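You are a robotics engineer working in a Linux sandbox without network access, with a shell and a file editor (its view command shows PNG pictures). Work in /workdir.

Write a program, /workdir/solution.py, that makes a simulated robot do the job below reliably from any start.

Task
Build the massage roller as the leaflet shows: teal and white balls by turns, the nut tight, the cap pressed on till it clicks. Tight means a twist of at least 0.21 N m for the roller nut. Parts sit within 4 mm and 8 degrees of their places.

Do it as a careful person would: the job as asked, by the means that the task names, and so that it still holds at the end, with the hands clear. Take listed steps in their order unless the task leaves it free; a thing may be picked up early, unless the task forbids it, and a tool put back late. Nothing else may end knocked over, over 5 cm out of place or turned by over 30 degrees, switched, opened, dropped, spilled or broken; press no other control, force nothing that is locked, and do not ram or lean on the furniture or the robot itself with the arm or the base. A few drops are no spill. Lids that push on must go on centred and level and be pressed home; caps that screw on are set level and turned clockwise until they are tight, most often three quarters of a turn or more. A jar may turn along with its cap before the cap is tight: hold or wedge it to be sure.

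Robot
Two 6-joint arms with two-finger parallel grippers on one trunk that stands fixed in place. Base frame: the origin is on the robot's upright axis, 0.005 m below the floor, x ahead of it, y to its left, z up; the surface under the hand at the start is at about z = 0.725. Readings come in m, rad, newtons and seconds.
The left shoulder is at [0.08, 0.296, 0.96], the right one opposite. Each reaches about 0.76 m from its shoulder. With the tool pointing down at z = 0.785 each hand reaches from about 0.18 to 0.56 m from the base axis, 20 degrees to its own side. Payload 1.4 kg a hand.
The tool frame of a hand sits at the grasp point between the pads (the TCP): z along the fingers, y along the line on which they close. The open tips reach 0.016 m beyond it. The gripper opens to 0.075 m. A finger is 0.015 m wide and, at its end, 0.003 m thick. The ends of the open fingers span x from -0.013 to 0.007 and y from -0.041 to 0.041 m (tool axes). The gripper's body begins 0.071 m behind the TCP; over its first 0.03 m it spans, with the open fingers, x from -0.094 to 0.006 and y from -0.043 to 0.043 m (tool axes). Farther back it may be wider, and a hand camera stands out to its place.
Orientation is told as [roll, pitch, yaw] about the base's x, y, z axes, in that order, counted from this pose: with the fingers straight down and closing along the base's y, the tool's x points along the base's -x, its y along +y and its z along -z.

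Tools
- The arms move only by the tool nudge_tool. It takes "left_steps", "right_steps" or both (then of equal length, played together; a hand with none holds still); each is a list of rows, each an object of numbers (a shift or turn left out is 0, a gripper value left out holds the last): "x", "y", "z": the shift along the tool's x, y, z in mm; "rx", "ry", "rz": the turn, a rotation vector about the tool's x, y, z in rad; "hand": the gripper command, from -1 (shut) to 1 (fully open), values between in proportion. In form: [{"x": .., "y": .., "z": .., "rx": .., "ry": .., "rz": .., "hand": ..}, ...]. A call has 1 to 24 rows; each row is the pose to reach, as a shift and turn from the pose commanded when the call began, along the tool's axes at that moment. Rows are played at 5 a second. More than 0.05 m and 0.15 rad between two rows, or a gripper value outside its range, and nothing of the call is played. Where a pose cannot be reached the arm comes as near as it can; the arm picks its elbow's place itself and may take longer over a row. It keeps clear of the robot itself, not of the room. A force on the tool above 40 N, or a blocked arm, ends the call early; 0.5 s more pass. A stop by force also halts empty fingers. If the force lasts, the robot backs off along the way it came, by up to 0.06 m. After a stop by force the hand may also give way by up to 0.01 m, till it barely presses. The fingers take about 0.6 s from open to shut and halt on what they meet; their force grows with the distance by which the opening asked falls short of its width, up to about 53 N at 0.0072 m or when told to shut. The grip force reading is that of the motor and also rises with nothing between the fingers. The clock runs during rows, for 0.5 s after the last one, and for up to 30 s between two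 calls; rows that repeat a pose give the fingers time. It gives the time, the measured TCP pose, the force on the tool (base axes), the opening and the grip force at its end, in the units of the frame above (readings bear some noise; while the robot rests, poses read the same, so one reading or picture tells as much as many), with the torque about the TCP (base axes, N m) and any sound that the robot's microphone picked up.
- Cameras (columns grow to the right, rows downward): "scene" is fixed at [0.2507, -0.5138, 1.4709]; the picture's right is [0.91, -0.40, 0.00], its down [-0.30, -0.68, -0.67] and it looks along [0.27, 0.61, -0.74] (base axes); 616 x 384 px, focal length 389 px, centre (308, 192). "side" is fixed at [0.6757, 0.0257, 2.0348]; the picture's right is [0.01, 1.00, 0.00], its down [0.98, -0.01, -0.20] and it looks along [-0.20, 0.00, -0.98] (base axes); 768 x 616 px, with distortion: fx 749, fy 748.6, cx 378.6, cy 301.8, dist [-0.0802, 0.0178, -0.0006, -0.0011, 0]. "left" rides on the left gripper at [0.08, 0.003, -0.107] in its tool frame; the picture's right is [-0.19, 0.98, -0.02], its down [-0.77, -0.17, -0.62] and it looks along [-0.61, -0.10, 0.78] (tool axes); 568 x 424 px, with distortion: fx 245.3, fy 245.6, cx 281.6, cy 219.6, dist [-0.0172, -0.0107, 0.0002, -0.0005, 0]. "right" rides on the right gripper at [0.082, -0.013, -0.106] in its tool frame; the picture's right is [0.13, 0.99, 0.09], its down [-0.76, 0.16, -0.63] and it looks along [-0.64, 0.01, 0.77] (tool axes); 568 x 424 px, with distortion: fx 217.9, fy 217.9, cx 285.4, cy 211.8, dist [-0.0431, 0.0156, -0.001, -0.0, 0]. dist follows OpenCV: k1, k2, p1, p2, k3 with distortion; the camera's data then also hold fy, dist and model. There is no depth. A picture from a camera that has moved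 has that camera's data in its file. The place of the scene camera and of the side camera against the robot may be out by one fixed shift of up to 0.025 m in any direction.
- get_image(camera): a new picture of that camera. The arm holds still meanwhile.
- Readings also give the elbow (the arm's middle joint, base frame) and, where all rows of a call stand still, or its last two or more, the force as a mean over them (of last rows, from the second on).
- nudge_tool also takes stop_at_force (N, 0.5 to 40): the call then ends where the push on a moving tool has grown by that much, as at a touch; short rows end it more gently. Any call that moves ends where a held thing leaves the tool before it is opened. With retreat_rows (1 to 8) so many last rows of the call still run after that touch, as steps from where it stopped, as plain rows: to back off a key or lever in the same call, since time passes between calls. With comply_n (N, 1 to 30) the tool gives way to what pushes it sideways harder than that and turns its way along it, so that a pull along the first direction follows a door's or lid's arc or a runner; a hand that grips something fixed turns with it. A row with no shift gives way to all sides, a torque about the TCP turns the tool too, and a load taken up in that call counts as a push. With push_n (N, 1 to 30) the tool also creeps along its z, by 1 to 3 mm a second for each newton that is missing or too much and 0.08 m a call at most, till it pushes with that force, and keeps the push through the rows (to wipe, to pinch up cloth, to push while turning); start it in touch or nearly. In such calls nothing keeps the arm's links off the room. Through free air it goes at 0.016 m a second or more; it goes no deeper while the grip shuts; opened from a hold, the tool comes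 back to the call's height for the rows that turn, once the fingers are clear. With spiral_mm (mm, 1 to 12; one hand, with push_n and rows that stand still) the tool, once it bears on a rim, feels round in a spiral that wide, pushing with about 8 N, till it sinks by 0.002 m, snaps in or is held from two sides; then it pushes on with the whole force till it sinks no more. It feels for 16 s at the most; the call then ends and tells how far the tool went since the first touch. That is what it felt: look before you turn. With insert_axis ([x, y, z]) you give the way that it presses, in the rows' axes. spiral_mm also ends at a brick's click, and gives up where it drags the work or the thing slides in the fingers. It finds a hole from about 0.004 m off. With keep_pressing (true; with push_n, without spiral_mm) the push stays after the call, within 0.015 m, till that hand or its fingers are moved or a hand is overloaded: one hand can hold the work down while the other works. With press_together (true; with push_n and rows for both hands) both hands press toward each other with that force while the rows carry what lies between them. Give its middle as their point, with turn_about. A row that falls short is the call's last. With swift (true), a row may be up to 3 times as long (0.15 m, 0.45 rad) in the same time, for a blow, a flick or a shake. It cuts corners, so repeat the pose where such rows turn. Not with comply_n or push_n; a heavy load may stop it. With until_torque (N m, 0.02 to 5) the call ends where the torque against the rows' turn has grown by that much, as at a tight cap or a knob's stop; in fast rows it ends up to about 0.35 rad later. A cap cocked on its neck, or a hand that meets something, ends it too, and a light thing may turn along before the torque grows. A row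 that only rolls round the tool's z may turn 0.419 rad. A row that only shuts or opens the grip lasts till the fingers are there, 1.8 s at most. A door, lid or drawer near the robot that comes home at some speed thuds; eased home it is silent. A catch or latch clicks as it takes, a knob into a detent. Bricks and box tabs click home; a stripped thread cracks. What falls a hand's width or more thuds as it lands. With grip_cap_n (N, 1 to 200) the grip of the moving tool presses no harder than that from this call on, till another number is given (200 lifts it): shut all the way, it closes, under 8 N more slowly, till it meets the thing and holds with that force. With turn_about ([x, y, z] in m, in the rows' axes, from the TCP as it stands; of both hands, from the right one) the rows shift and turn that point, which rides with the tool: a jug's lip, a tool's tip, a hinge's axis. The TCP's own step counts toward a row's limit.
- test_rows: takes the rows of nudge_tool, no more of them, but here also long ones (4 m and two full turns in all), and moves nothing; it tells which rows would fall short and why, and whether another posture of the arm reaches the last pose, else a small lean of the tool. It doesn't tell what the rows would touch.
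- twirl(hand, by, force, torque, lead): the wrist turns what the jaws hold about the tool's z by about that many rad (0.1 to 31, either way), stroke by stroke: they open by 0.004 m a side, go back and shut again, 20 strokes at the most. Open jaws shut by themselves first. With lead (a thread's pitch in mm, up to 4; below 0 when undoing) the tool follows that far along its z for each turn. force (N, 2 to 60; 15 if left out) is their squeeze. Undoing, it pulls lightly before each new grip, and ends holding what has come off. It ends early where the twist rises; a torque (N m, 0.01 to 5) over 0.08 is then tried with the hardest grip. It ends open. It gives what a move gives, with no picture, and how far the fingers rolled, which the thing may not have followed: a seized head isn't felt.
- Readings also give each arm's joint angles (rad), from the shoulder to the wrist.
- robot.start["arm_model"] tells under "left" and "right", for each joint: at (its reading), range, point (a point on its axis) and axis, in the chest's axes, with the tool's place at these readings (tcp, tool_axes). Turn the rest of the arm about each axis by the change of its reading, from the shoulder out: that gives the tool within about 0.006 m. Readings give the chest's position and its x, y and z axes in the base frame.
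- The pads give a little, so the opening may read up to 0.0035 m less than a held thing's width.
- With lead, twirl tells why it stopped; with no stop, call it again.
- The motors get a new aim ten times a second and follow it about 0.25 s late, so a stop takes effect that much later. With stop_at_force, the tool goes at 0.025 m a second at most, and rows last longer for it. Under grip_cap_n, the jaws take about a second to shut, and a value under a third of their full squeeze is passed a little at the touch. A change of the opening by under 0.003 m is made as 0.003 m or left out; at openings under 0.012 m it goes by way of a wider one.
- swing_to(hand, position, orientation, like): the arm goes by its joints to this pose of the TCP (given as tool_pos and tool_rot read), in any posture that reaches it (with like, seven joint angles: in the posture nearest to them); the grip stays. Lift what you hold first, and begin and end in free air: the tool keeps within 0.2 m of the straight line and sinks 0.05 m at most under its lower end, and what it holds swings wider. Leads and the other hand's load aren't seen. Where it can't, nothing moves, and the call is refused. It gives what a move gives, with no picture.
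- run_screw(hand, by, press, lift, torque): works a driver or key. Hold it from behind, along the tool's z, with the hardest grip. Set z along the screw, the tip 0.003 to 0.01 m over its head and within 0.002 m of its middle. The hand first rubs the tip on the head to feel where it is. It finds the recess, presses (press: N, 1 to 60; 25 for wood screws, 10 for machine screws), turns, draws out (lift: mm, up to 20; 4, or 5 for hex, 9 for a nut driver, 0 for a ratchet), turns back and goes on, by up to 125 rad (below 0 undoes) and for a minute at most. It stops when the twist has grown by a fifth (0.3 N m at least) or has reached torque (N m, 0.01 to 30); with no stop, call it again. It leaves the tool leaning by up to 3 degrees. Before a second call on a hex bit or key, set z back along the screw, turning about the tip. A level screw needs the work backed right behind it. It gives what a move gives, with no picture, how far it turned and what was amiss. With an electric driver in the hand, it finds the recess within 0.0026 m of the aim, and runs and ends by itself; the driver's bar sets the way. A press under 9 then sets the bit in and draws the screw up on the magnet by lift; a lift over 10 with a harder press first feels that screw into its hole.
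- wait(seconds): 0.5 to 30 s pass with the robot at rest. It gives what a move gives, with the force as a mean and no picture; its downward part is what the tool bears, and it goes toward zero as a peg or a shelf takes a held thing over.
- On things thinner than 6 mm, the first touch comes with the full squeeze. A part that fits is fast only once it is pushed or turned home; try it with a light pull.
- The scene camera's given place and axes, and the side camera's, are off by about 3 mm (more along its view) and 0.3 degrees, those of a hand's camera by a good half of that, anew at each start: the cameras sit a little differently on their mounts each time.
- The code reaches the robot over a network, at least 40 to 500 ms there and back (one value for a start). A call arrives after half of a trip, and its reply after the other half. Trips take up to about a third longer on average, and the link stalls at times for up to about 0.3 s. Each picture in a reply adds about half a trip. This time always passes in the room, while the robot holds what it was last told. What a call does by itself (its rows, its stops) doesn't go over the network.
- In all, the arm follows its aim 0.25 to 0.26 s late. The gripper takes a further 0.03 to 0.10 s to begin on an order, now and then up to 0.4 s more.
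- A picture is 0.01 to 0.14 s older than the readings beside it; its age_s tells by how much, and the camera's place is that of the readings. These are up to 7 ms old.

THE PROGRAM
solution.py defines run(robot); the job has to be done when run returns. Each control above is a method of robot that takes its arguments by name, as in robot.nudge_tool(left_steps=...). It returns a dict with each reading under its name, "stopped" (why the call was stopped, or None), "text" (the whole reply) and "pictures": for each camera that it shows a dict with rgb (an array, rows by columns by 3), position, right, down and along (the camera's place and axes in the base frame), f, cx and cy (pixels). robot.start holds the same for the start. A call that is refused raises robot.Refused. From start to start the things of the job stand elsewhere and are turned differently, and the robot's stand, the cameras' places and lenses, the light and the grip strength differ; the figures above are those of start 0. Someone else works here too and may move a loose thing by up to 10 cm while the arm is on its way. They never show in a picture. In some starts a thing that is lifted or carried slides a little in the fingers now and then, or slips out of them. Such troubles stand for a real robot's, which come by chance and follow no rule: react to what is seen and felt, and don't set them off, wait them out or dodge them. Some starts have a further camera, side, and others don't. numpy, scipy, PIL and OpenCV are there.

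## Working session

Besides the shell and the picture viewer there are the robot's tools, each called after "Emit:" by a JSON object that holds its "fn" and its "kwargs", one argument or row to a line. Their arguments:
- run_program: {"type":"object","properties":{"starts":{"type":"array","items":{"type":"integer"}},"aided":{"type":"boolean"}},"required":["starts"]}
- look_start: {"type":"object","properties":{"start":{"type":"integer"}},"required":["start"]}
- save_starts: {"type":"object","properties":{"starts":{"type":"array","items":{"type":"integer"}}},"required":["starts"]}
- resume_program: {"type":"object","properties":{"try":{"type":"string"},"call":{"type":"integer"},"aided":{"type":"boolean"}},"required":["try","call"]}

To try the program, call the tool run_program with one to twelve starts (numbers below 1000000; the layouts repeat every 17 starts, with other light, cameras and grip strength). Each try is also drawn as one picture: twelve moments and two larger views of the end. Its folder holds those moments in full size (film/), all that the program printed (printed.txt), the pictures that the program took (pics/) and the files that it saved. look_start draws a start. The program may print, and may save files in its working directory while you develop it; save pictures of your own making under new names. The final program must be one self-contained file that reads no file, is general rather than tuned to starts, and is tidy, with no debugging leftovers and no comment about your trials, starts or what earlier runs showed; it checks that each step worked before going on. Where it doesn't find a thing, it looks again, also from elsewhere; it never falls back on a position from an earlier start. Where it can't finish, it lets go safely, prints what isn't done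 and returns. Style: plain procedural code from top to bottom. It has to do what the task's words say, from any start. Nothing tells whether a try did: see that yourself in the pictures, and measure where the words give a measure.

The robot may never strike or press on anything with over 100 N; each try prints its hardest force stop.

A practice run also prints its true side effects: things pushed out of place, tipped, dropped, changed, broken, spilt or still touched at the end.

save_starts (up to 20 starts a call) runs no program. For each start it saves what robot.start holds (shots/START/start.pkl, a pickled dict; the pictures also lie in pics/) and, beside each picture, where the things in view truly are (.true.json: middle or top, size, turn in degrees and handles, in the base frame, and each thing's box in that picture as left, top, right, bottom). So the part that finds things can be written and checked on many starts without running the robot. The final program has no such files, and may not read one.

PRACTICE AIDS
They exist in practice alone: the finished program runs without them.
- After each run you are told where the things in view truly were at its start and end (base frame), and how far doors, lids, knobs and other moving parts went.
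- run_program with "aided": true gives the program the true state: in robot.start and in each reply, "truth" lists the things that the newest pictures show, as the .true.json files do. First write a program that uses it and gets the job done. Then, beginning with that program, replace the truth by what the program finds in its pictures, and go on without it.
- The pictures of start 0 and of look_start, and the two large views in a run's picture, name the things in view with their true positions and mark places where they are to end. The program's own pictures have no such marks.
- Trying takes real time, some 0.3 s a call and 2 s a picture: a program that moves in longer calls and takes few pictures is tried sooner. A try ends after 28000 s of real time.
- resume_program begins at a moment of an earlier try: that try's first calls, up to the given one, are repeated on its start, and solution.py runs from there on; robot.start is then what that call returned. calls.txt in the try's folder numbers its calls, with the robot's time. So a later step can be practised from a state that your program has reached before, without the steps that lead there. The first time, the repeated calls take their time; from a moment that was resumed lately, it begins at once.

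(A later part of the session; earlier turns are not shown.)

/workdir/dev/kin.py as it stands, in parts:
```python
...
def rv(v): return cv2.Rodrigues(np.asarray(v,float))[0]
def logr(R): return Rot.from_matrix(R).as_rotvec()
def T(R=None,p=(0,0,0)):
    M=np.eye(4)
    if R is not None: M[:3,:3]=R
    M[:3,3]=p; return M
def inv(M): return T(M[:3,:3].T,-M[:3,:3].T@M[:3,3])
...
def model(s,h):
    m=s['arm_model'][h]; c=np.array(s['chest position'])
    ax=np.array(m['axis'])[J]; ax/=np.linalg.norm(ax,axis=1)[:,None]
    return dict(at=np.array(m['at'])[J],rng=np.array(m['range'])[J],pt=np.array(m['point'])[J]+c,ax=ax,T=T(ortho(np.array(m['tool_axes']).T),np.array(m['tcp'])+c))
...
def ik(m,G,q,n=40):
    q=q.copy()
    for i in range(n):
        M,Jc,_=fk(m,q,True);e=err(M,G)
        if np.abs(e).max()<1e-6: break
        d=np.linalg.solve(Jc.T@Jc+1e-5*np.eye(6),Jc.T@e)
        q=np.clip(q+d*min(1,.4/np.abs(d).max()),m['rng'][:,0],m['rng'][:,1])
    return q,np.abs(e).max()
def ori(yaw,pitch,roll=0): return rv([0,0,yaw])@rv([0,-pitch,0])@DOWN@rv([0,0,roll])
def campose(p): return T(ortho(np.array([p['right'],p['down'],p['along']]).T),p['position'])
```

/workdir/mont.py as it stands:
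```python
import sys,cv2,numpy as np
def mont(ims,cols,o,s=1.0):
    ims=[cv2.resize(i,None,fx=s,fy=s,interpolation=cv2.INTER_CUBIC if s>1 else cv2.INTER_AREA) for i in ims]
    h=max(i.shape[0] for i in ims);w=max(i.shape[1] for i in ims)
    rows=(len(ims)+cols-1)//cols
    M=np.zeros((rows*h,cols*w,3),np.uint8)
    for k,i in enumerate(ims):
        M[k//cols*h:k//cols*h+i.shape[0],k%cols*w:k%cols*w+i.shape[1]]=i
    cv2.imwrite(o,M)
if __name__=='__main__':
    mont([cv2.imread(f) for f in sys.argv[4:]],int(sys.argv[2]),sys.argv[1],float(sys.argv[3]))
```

```bash
cd /workdir; cat > dev/rob.py <<'E'
import sys,pickle,time
from kin import *
class Rob:
    def __init__(s,robot):
        s.robot=robot;s.s=robot.start;s.log=[];s.pics=[]
        s.m={h:model(s.s,h) for h in('left','right')};s.C={h:s.m[h]['T'].copy() for h in s.m};s.q={h:s.m[h]['at'].copy() for h in s.m};s.r=s.s
    def play(s,h,poses,tag='',grip=None,**kw):
        for i in range(0,len(poses),24):
            rows=[]
            for G in poses[i:i+24]:
                D=inv(s.C[h])@G
                rows.append(dict(zip(['x','y','z','rx','ry','rz'],map(float,np.r_[D[:3,3]*1000,logr(D[:3,:3])]))))
                if grip is not None: rows[-1]['hand']=grip
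            t=time.time();s.r=s.robot.nudge_tool(**{h+'_steps':rows},**kw);s.C[h]=G.copy();s.q[h]=ik(s.m[h],G,s.q[h])[0]
            s.log.append((tag,h,G.copy(),s.q[h].copy(),s.r,time.time()-t))
            if s.r['stopped']:print('STOP',tag,s.r['stopped'])
        return s.r
    def go(s,h,G,tag='',hold=0,**kw):
        q,e=ik(s.m[h],G,s.q[h])
        if e>1e-4: print('unreach',tag,G[:3,3]);return None
        C=s.C[h];D=inv(C)@G;v=logr(D[:3,:3])
        n=int(max(1,np.ceil(np.linalg.norm(D[:3,3])/.03),np.ceil(np.linalg.norm(v)/.12)))
        return s.play(h,[C@T(rv(v*(k+1)/n),D[:3,3]*(k+1)/n) for k in range(n)]+[G]*hold,tag,**kw)
    def pic(s,c,tag=''):
        p=s.robot.get_image(camera=c)['pictures'][c];s.pics.append((tag,c,p,s.r,{h:s.q[h].copy() for h in s.q}));return p
    def save(s): pickle.dump((s.s,s.log,s.pics),open('log.pkl','wb'))
E
cat > solution.py <<'E'
import sys
sys.path.insert(0,'/workdir/dev')
from rob import *
def run(robot):
    R=Rob(robot)
    R.go('right',T(ori(-.3,0),[.3,-.4,.97]))
    def az(h,p): return np.arctan2(p[1]-(.3 if h=='left' else -.3),p[0]-.06)
    V={'left':[(.40,.2,.95,0,-.3),(.42,.08,.95,0,-.2),(.45,.25,.9,0,0),(.5,.22,.88,0,.3),(.54,.2,.83,0,.4),(.56,.2,.81,0,.6),(.54,.27,.83,-.5,.5),(.47,.15,.84,-.3,.3),(.47,.09,.82,0,.4),(.48,.08,.80,0,.5),(.48,.08,.87,0,.5),(.5,.07,.93,0,.5),(.53,.04,.95,0,.5),(.5,.1,.95,-.6,.4),(.5,.12,.83,-.6,.4),(.45,.12,.95,0,.4),(.62,.05,.97,.3,.8),(.62,-.02,.97,.3,.9),(.4,.2,.95,0,.2),(.38,.2,.82,0,0),(.36,.1,.82,0,0),(.36,.3,.82,-.5,0),(.3,.4,.97,0,0)],
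       'right':[(.38,-.2,.95,0,-.3),(.40,-.06,.95,0,-.2),(.45,-.2,.9,0,0),(.5,-.2,.85,0,.3),(.5,-.235,.77,0,.3),(.5,-.13,.82,0,.3),(.53,-.11,.78,0,.4),(.58,-.15,.79,0,.5),(.58,-.15,.85,0,.5),(.55,-.18,.8,.5,.5),(.43,-.18,.82,0,0),(.43,-.18,.78,0,0),(.46,-.03,.83,0,.4),(.48,-.01,.82,0,.5),(.48,-.01,.88,0,.5),(.5,.01,.93,0,.5),(.5,-.04,.9,.6,.5),(.52,-.04,.81,.6,.5),(.4,-.1,.85,0,0),(.34,-.2,.82,0,0),(.34,-.1,.82,-.6,0),(.3,-.4,.97,0,0)]}
    for h in V:
        for v in V[h]:
            if R.go(h,T(ori(az(h,v)+v[3],v[4]),v[:3]),hold=6): R.pic(h)
        for g in (0,-.6,-1):
            R.go(h,R.C[h],hold=4,grip=g);R.pic(h,'grip')
    R.pic('side');R.pic('scene')
    R.save()
E
```

```text
(no output)
```

Emit:
{"fn": "run_program", "kwargs": {
  "starts": [0]
}}

```text
start 0: the program ran to its end; ended at 148 s after 97 calls; force stops 0; side effects: none; picture: runs/004_start0/film.png
truly, at the start (base frame, m): steel rod middle [0.627, 0.233, 0.786], turned -47.0 degrees; steel rod middle [0.616, 0.204, 0.786], turned 6.0 degrees; steel rod middle [0.618, 0.182, 0.786], turned -72.0 degrees; steel rod middle [0.625, 0.141, 0.786], turned 33.0 degrees; massage ball middle [0.53, 0.256, 0.746], turned -128.0 degrees; massage ball middle [0.395, -0.245, 0.738], turned -163.0 degrees; massage ball middle [0.465, 0.189, 0.746], turned 178.0 degrees; massage ball middle [0.466, 0.128, 0.746], turned 57.0 degrees; massage ball middle [0.439, -0.034, 0.746], turned -116.0 degrees; massage ball middle [0.427, -0.136, 0.746], turned -137.0 degrees; massage ball middle [0.317, -0.237, 0.738], turned -96.0 degrees; massage ball middle [0.346, -0.159, 0.746], turned 92.0 degrees; massage ball middle [0.413, 0.2, 0.746], turned 36.0 degrees; massage ball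 middle [0.42, 0.291, 0.746], turned -131.0 degrees; massage ball middle [0.37, 0.175, 0.746], turned -58.0 degrees; massage ball middle [0.294, -0.071, 0.738], turned 49.0 degrees
truly, at the end (base frame, m): steel rod middle [0.627, 0.233, 0.786], turned -47.0 degrees; steel rod middle [0.616, 0.204, 0.786], turned 6.0 degrees; steel rod middle [0.618, 0.182, 0.786], turned -72.0 degrees; steel rod middle [0.625, 0.141, 0.786], turned 33.0 degrees; massage ball middle [0.53, 0.256, 0.746], turned -128.0 degrees; massage ball middle [0.395, -0.245, 0.738], turned -163.0 degrees; massage ball middle [0.465, 0.189, 0.746], turned 178.0 degrees; massage ball middle [0.546, 0.15, 0.746], turned 83.0 degrees; massage ball middle [0.439, -0.034, 0.746], turned -116.0 degrees; massage ball middle [0.427, -0.136, 0.746], turned -137.0 degrees; massage ball middle [0.317, -0.237, 0.738], turned -96.0 degrees; massage ball middle [0.346, -0.159, 0.746], turned 92.0 degrees; massage ball middle [0.413, 0.2, 0.746], turned 36.0 degrees; massage ball middle [0.42, 0.291, 0.746], turned -131.0 degrees; massage ball middle [0.37, 0.175, 0.746], turned -58.0 degrees; massage ball middle [0.294, -0.071, 0.738], turned 49.0 degrees
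unreach  [0.4  0.2  0.95]
unreach  [0.42 0.08 0.95]
unreach  [ 0.38 -0.2   0.95]
unreach  [ 0.4  -0.06  0.95]
```

```bash
cd /workdir; ls runs/004_start0/pics/*.png | sed 's/.*\///' | tr '\n' ' '; python3 mont.py v/a.png 3 1 $(ls runs/004_start0/pics/*left.png | sed -n '3,14p')
```

```text
000_left.png 000_right.png 000_scene.png 000_side.png 004_left.png 006_left.png 009_left.png 011_left.png 014_left.png 016_left.png 019_left.png 021_left.png 024_left.png 026_left.png 029_left.png 031_left.png 034_left.png 036_left.png 039_left.png 041_left.png 044_left.png 046_left.png 049_left.png 051_left.png 054_left.png 056_left.png 058_left.png 061_left.png 063_right.png 066_right.png 068_right.png 071_right.png 073_right.png 076_right.png 078_right.png 081_right.png 083_right.png 086_right.png 088_right.png 091_right.png 093_right.png 095_right.png 098_right.png 100_right.png 103_right.png 106_right.png 108_right.png 111_right.png 113_right.png 115_right.png 117_right.png 118_side.png 120_scene.png 
```

View /workdir/v/a.png

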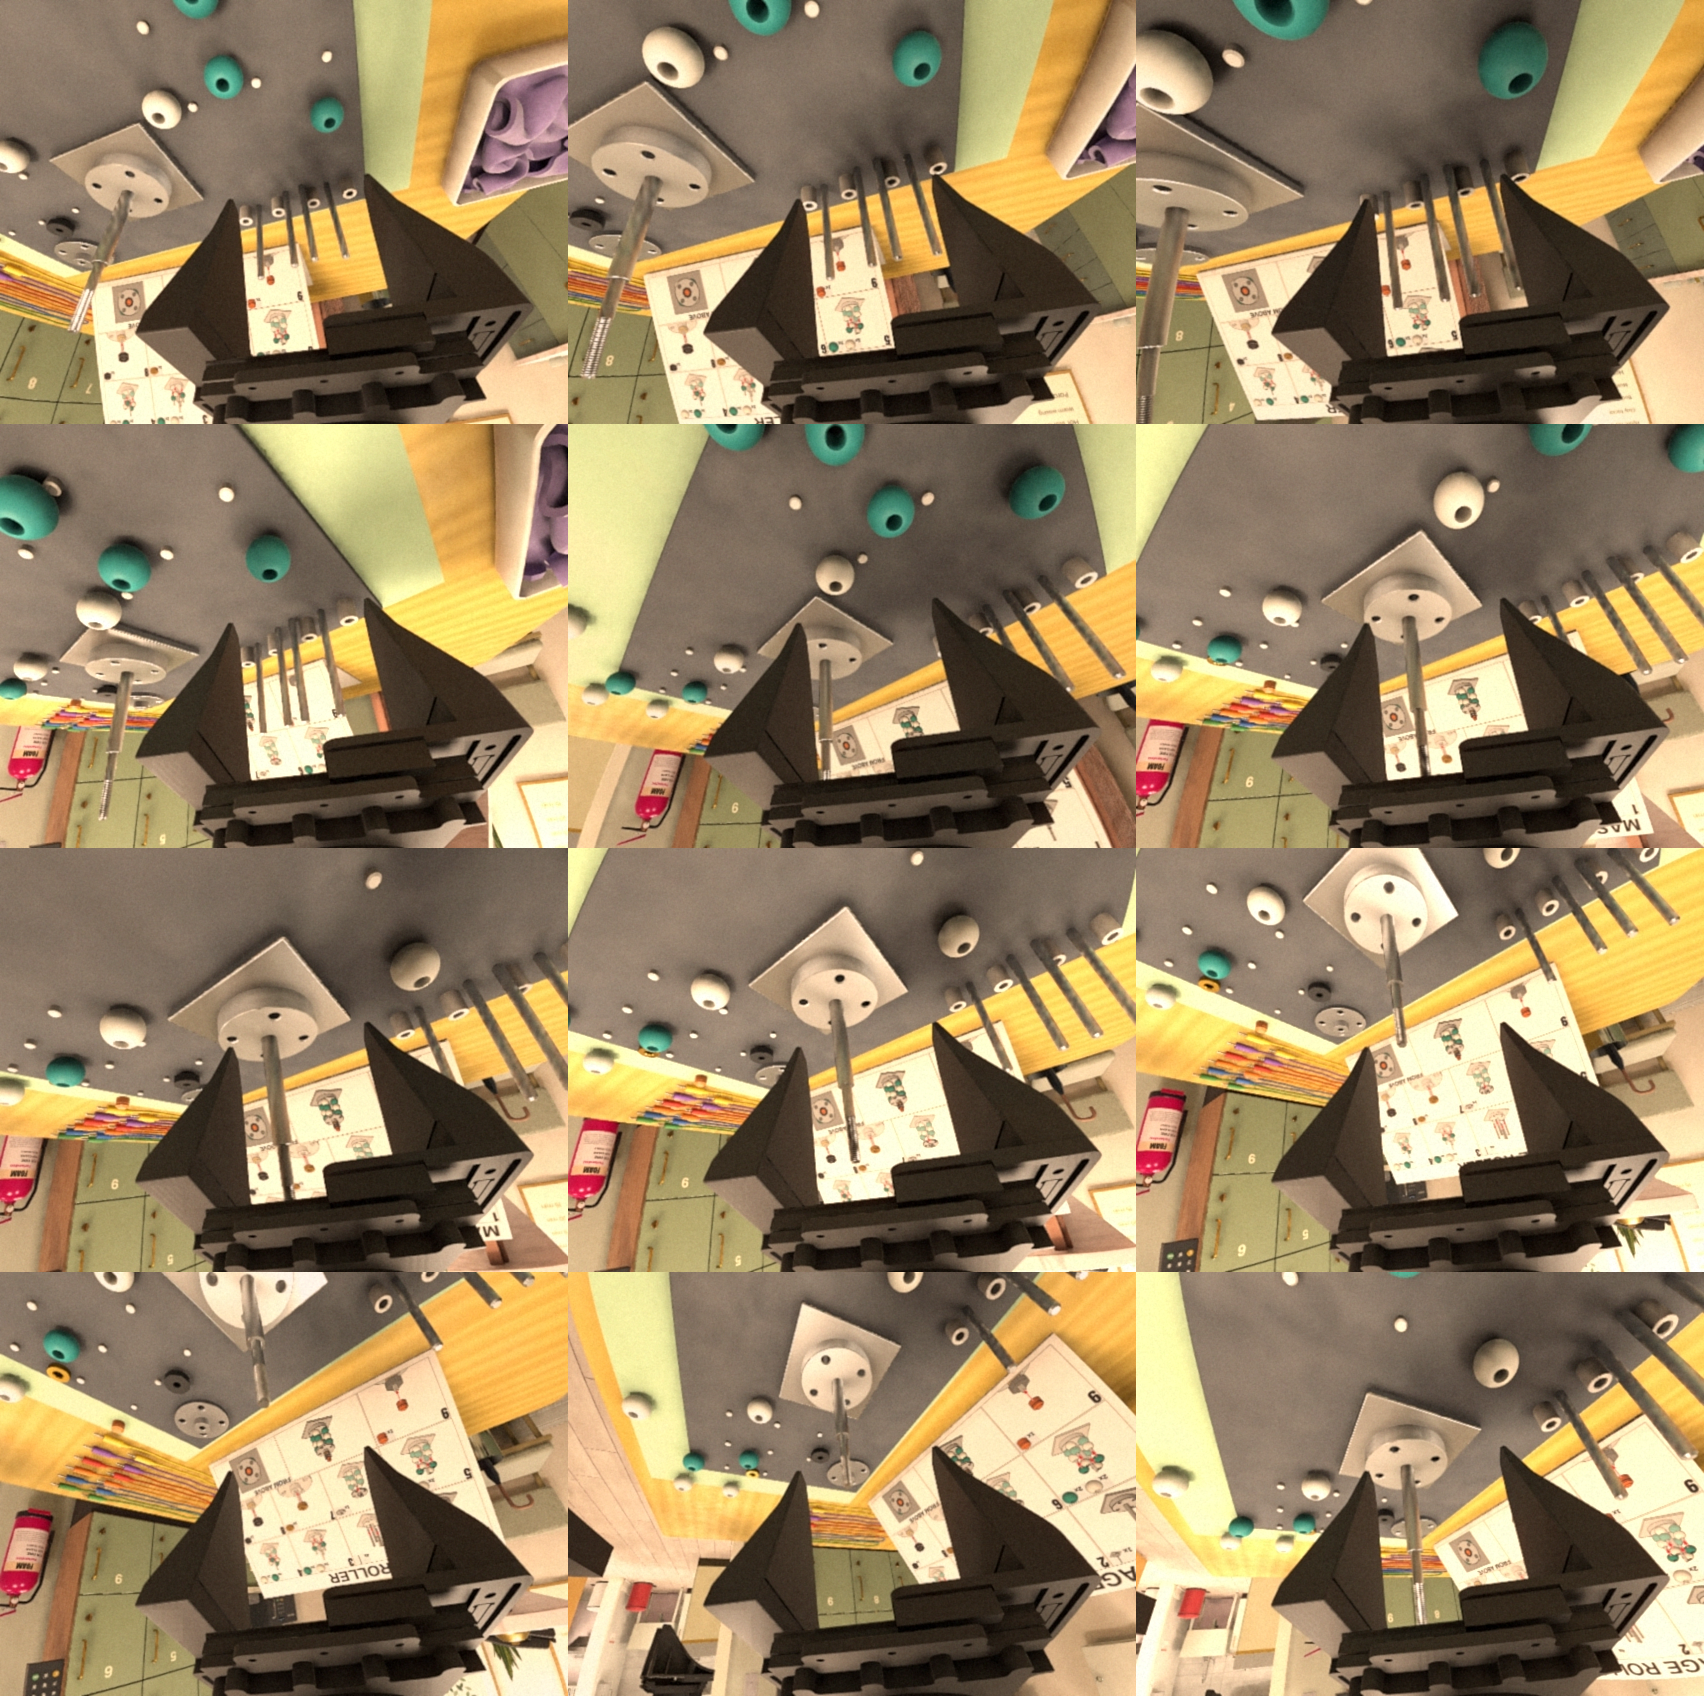

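```bash
cd /workdir; cat > dev/rect.py <<'E'
import cv2,numpy as np,sys
sys.path.insert(0,'/workdir')
from mont import mont
d='runs/004_start0/pics/'
r=lambda n:cv2.rotate(cv2.imread(d+n+'.png'),cv2.ROTATE_180)
mont([r('039_left')[60:424,60:480],r('041_left')[60:424,60:480]],2,'v/a.png',2.2)
mont([r(n+'_right') for n in ['068','073','076','081','086','091']],3,'v/b.png',1.15)
E
python3 dev/rect.py
```

```text
(no output)
```

View /workdir/v/a.png

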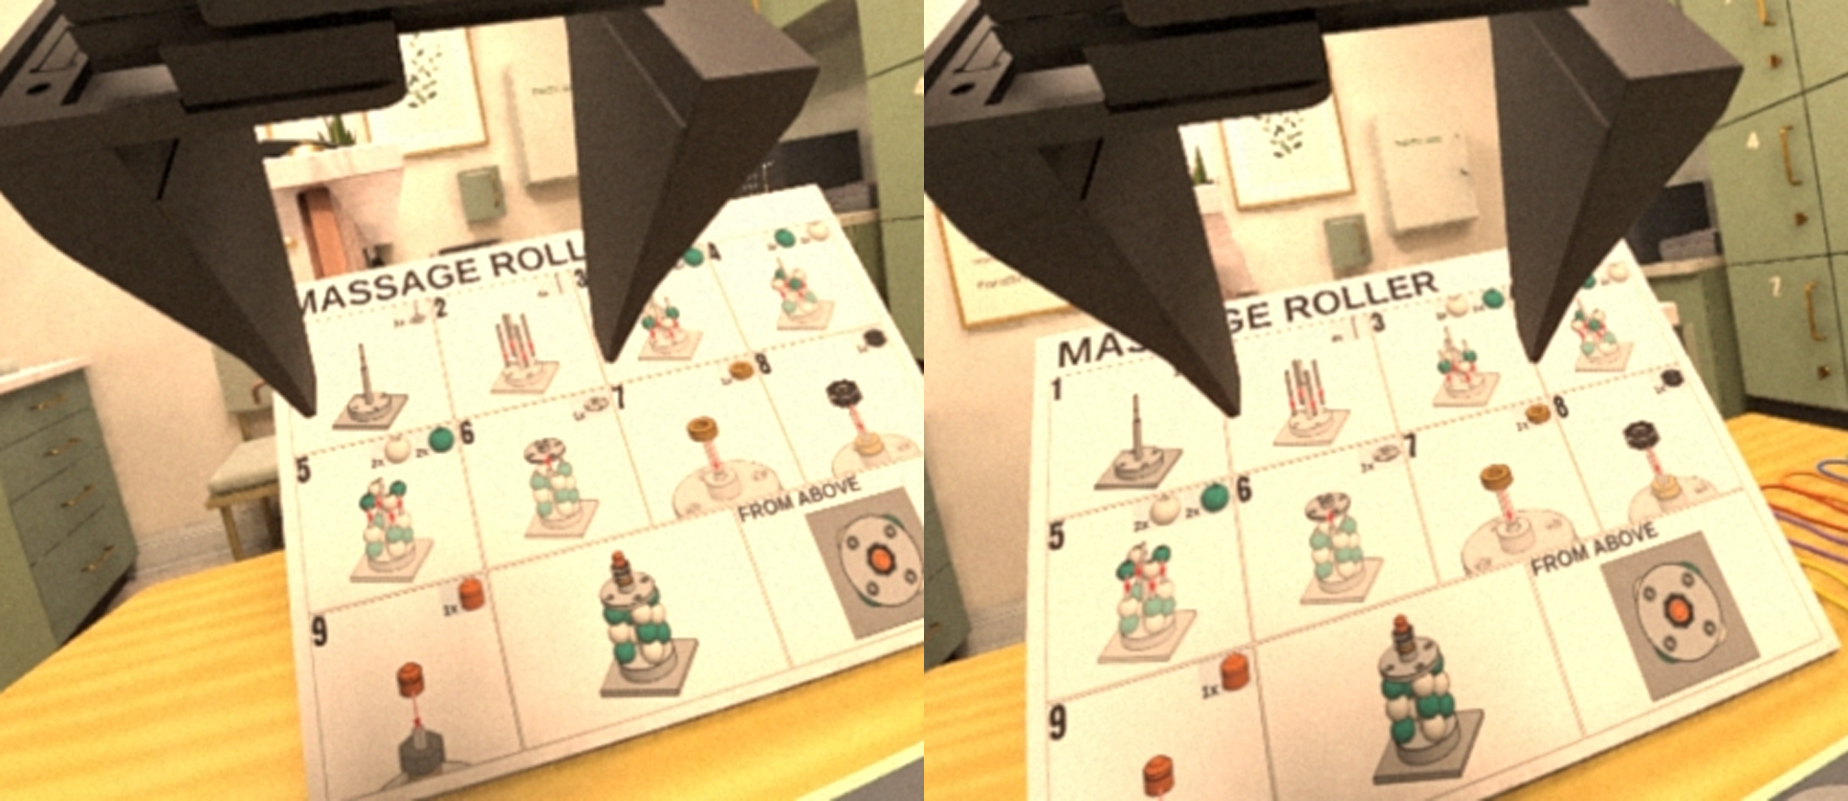

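View /workdir/v/b.png

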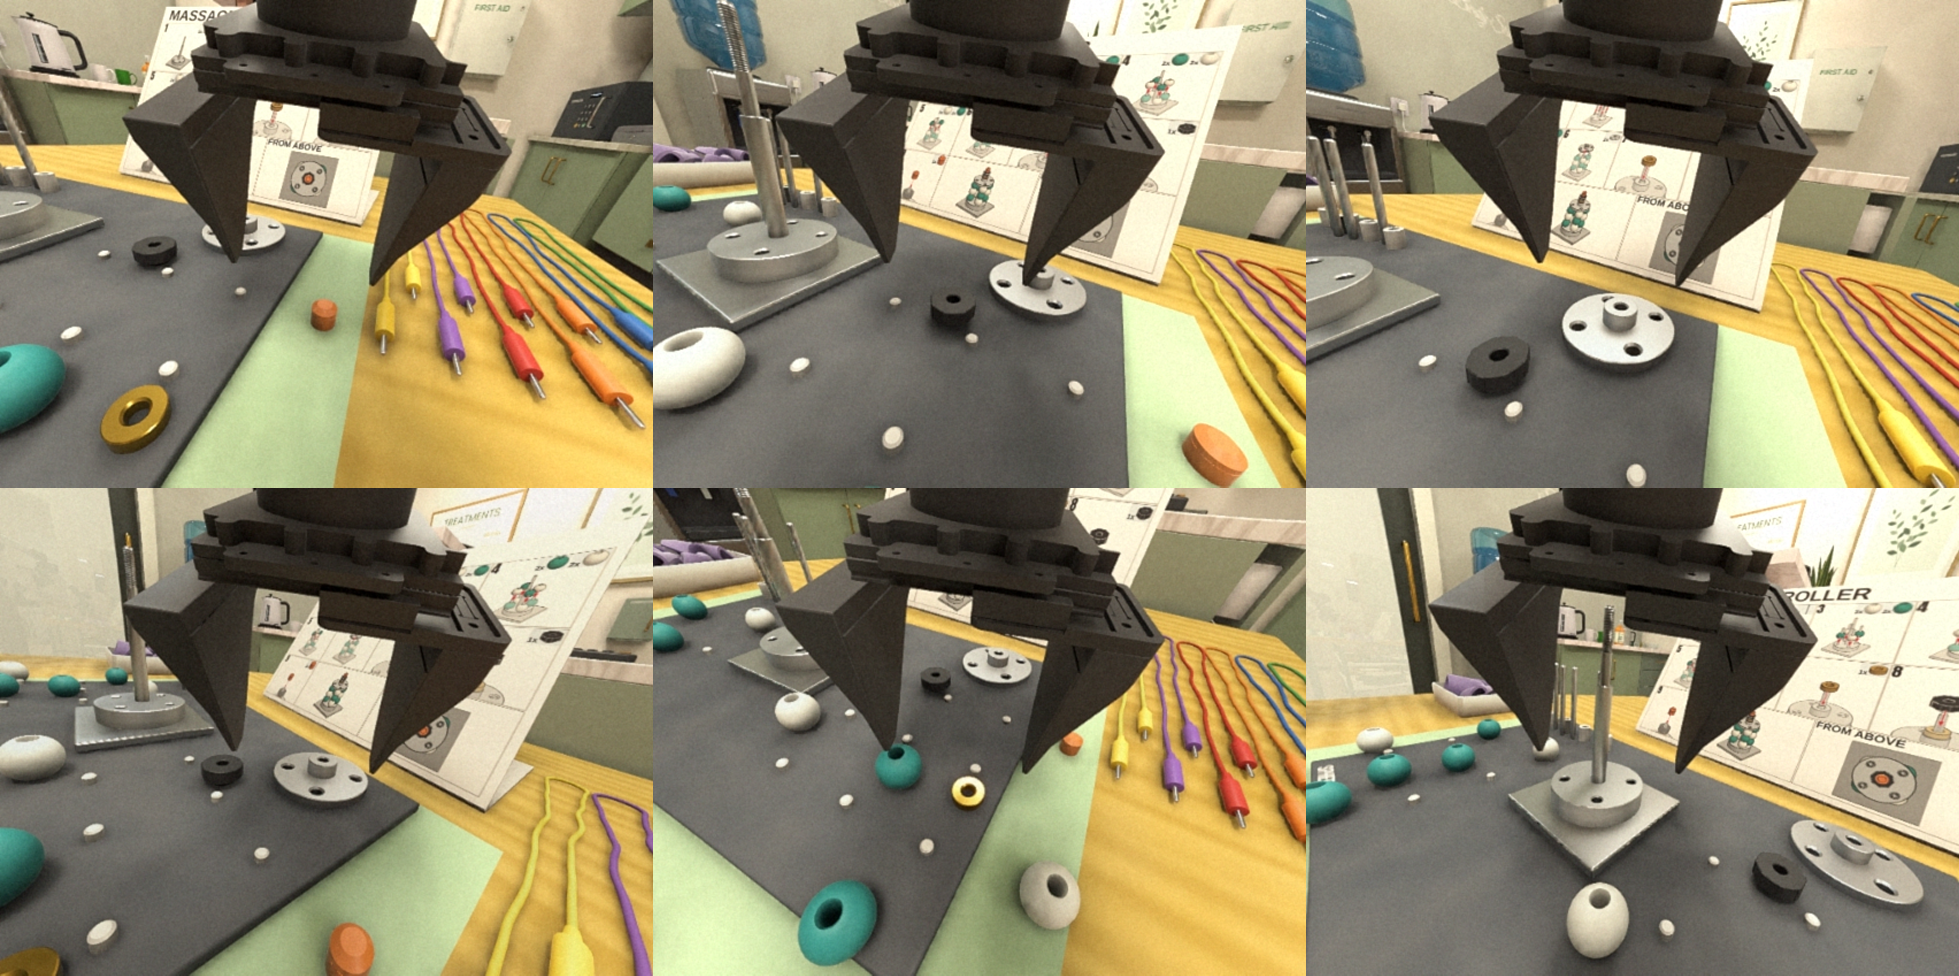

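```bash
cd /workdir; cat > dev/rect.py <<'E'
import cv2,numpy as np,sys
sys.path.insert(0,'/workdir')
from mont import mont
d='runs/004_start0/pics/'
r=lambda n:cv2.rotate(cv2.imread(d+n+'.png'),cv2.ROTATE_180)
mont([r('073_right')[150:310,0:213],r('073_right')[0:160,0:213],r('076_right')[230:390,120:333],r('034_left')[200:360,0:213],r('011_left')[200:360,355:568],r('068_right')[250:410,0:213]],3,'v/a.png',3)
E
python3 dev/rect.py; cat > dev/init.py <<'E'
import pickle
from kin import *
s=pickle.load(open('shots/0/start.pkl','rb'));p=s['pictures']['side'];C=campose(p)
def bp(u,v,z):
    x=cv2.undistortPoints(np.array([[[u/4+195,v/4+215]]]),np.array([[p['f'],0,p['cx']],[0,p['fy'],p['cy']],[0,0,1]]),p['dist'])[0,0]
    d=C[:3,:3]@[*x,1];return C[:3,3]+d*(z-C[2,3])/d[2]
cs=np.array([bp(*c,.733) for c in[(246,184),(1358,250),(1341,951),(178,876)]])
bs=np.array([bp(*c,.739) for c in[(663,449),(911,464),(900,712),(645,694)]])
e=(cs[1]-cs[0])+(cs[2]-cs[3]);yaw=np.arctan2(e[1],e[0])-np.pi/2;o=bs.mean(0);print(o,yaw)
f=lambda P:((np.array(P)-o)@rv([0,0,yaw])*1000).round(1)[:,:2].tolist()
print(f(cs),f(bs))
print(f([bp(*c,.737) for c in[(287,301),(422,309),(557,317),(273,439),(409,447),(547,456),(260,582),(397,590),(536,599),(1032,347),(1303,363),(1025,485),(1163,493),(1300,502)]]))
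print(f([bp(*c,.751) for c in[(978,824),(1084,830),(1190,836),(1297,842)]]))
print(f([bp(*c,.753) for c in[(734,521),(831,528),(825,624),(728,618)]]))
print(f([bp(*c,.725) for c in[(131,30),(1478,983),(40,893)]]))
E
python3 dev/init.py
```

```text
[0.51651373 0.04784467 0.739     ] -0.0775078921215897
[[-163.5, -249.8], [-164.4, 249.9], [145.0, 250.1], [144.1, -250.4]] [[-54.0, -54.5], [-54.1, 54.4], [54.5, 55.2], [53.6, -55.1]]
[[-110.2, -225.7], [-110.4, -165.5], [-110.5, -105.4], [-47.9, -226.1], [-48.2, -166.0], [-48.0, -105.2], [15.5, -226.0], [15.1, -166.0], [15.2, -105.3], [-110.1, 105.3], [-110.4, 225.7], [-48.2, 104.9], [-48.4, 165.6], [-48.1, 226.0]]
[[100.9, 90.3], [100.8, 135.4], [100.6, 180.6], [100.5, 226.4]]
[[-22.1, -21.3], [-21.7, 20.6], [20.0, 20.4], [20.0, -21.3]]
[[-234.8, -311.0], [155.3, 311.6], [155.4, -311.1]]
```

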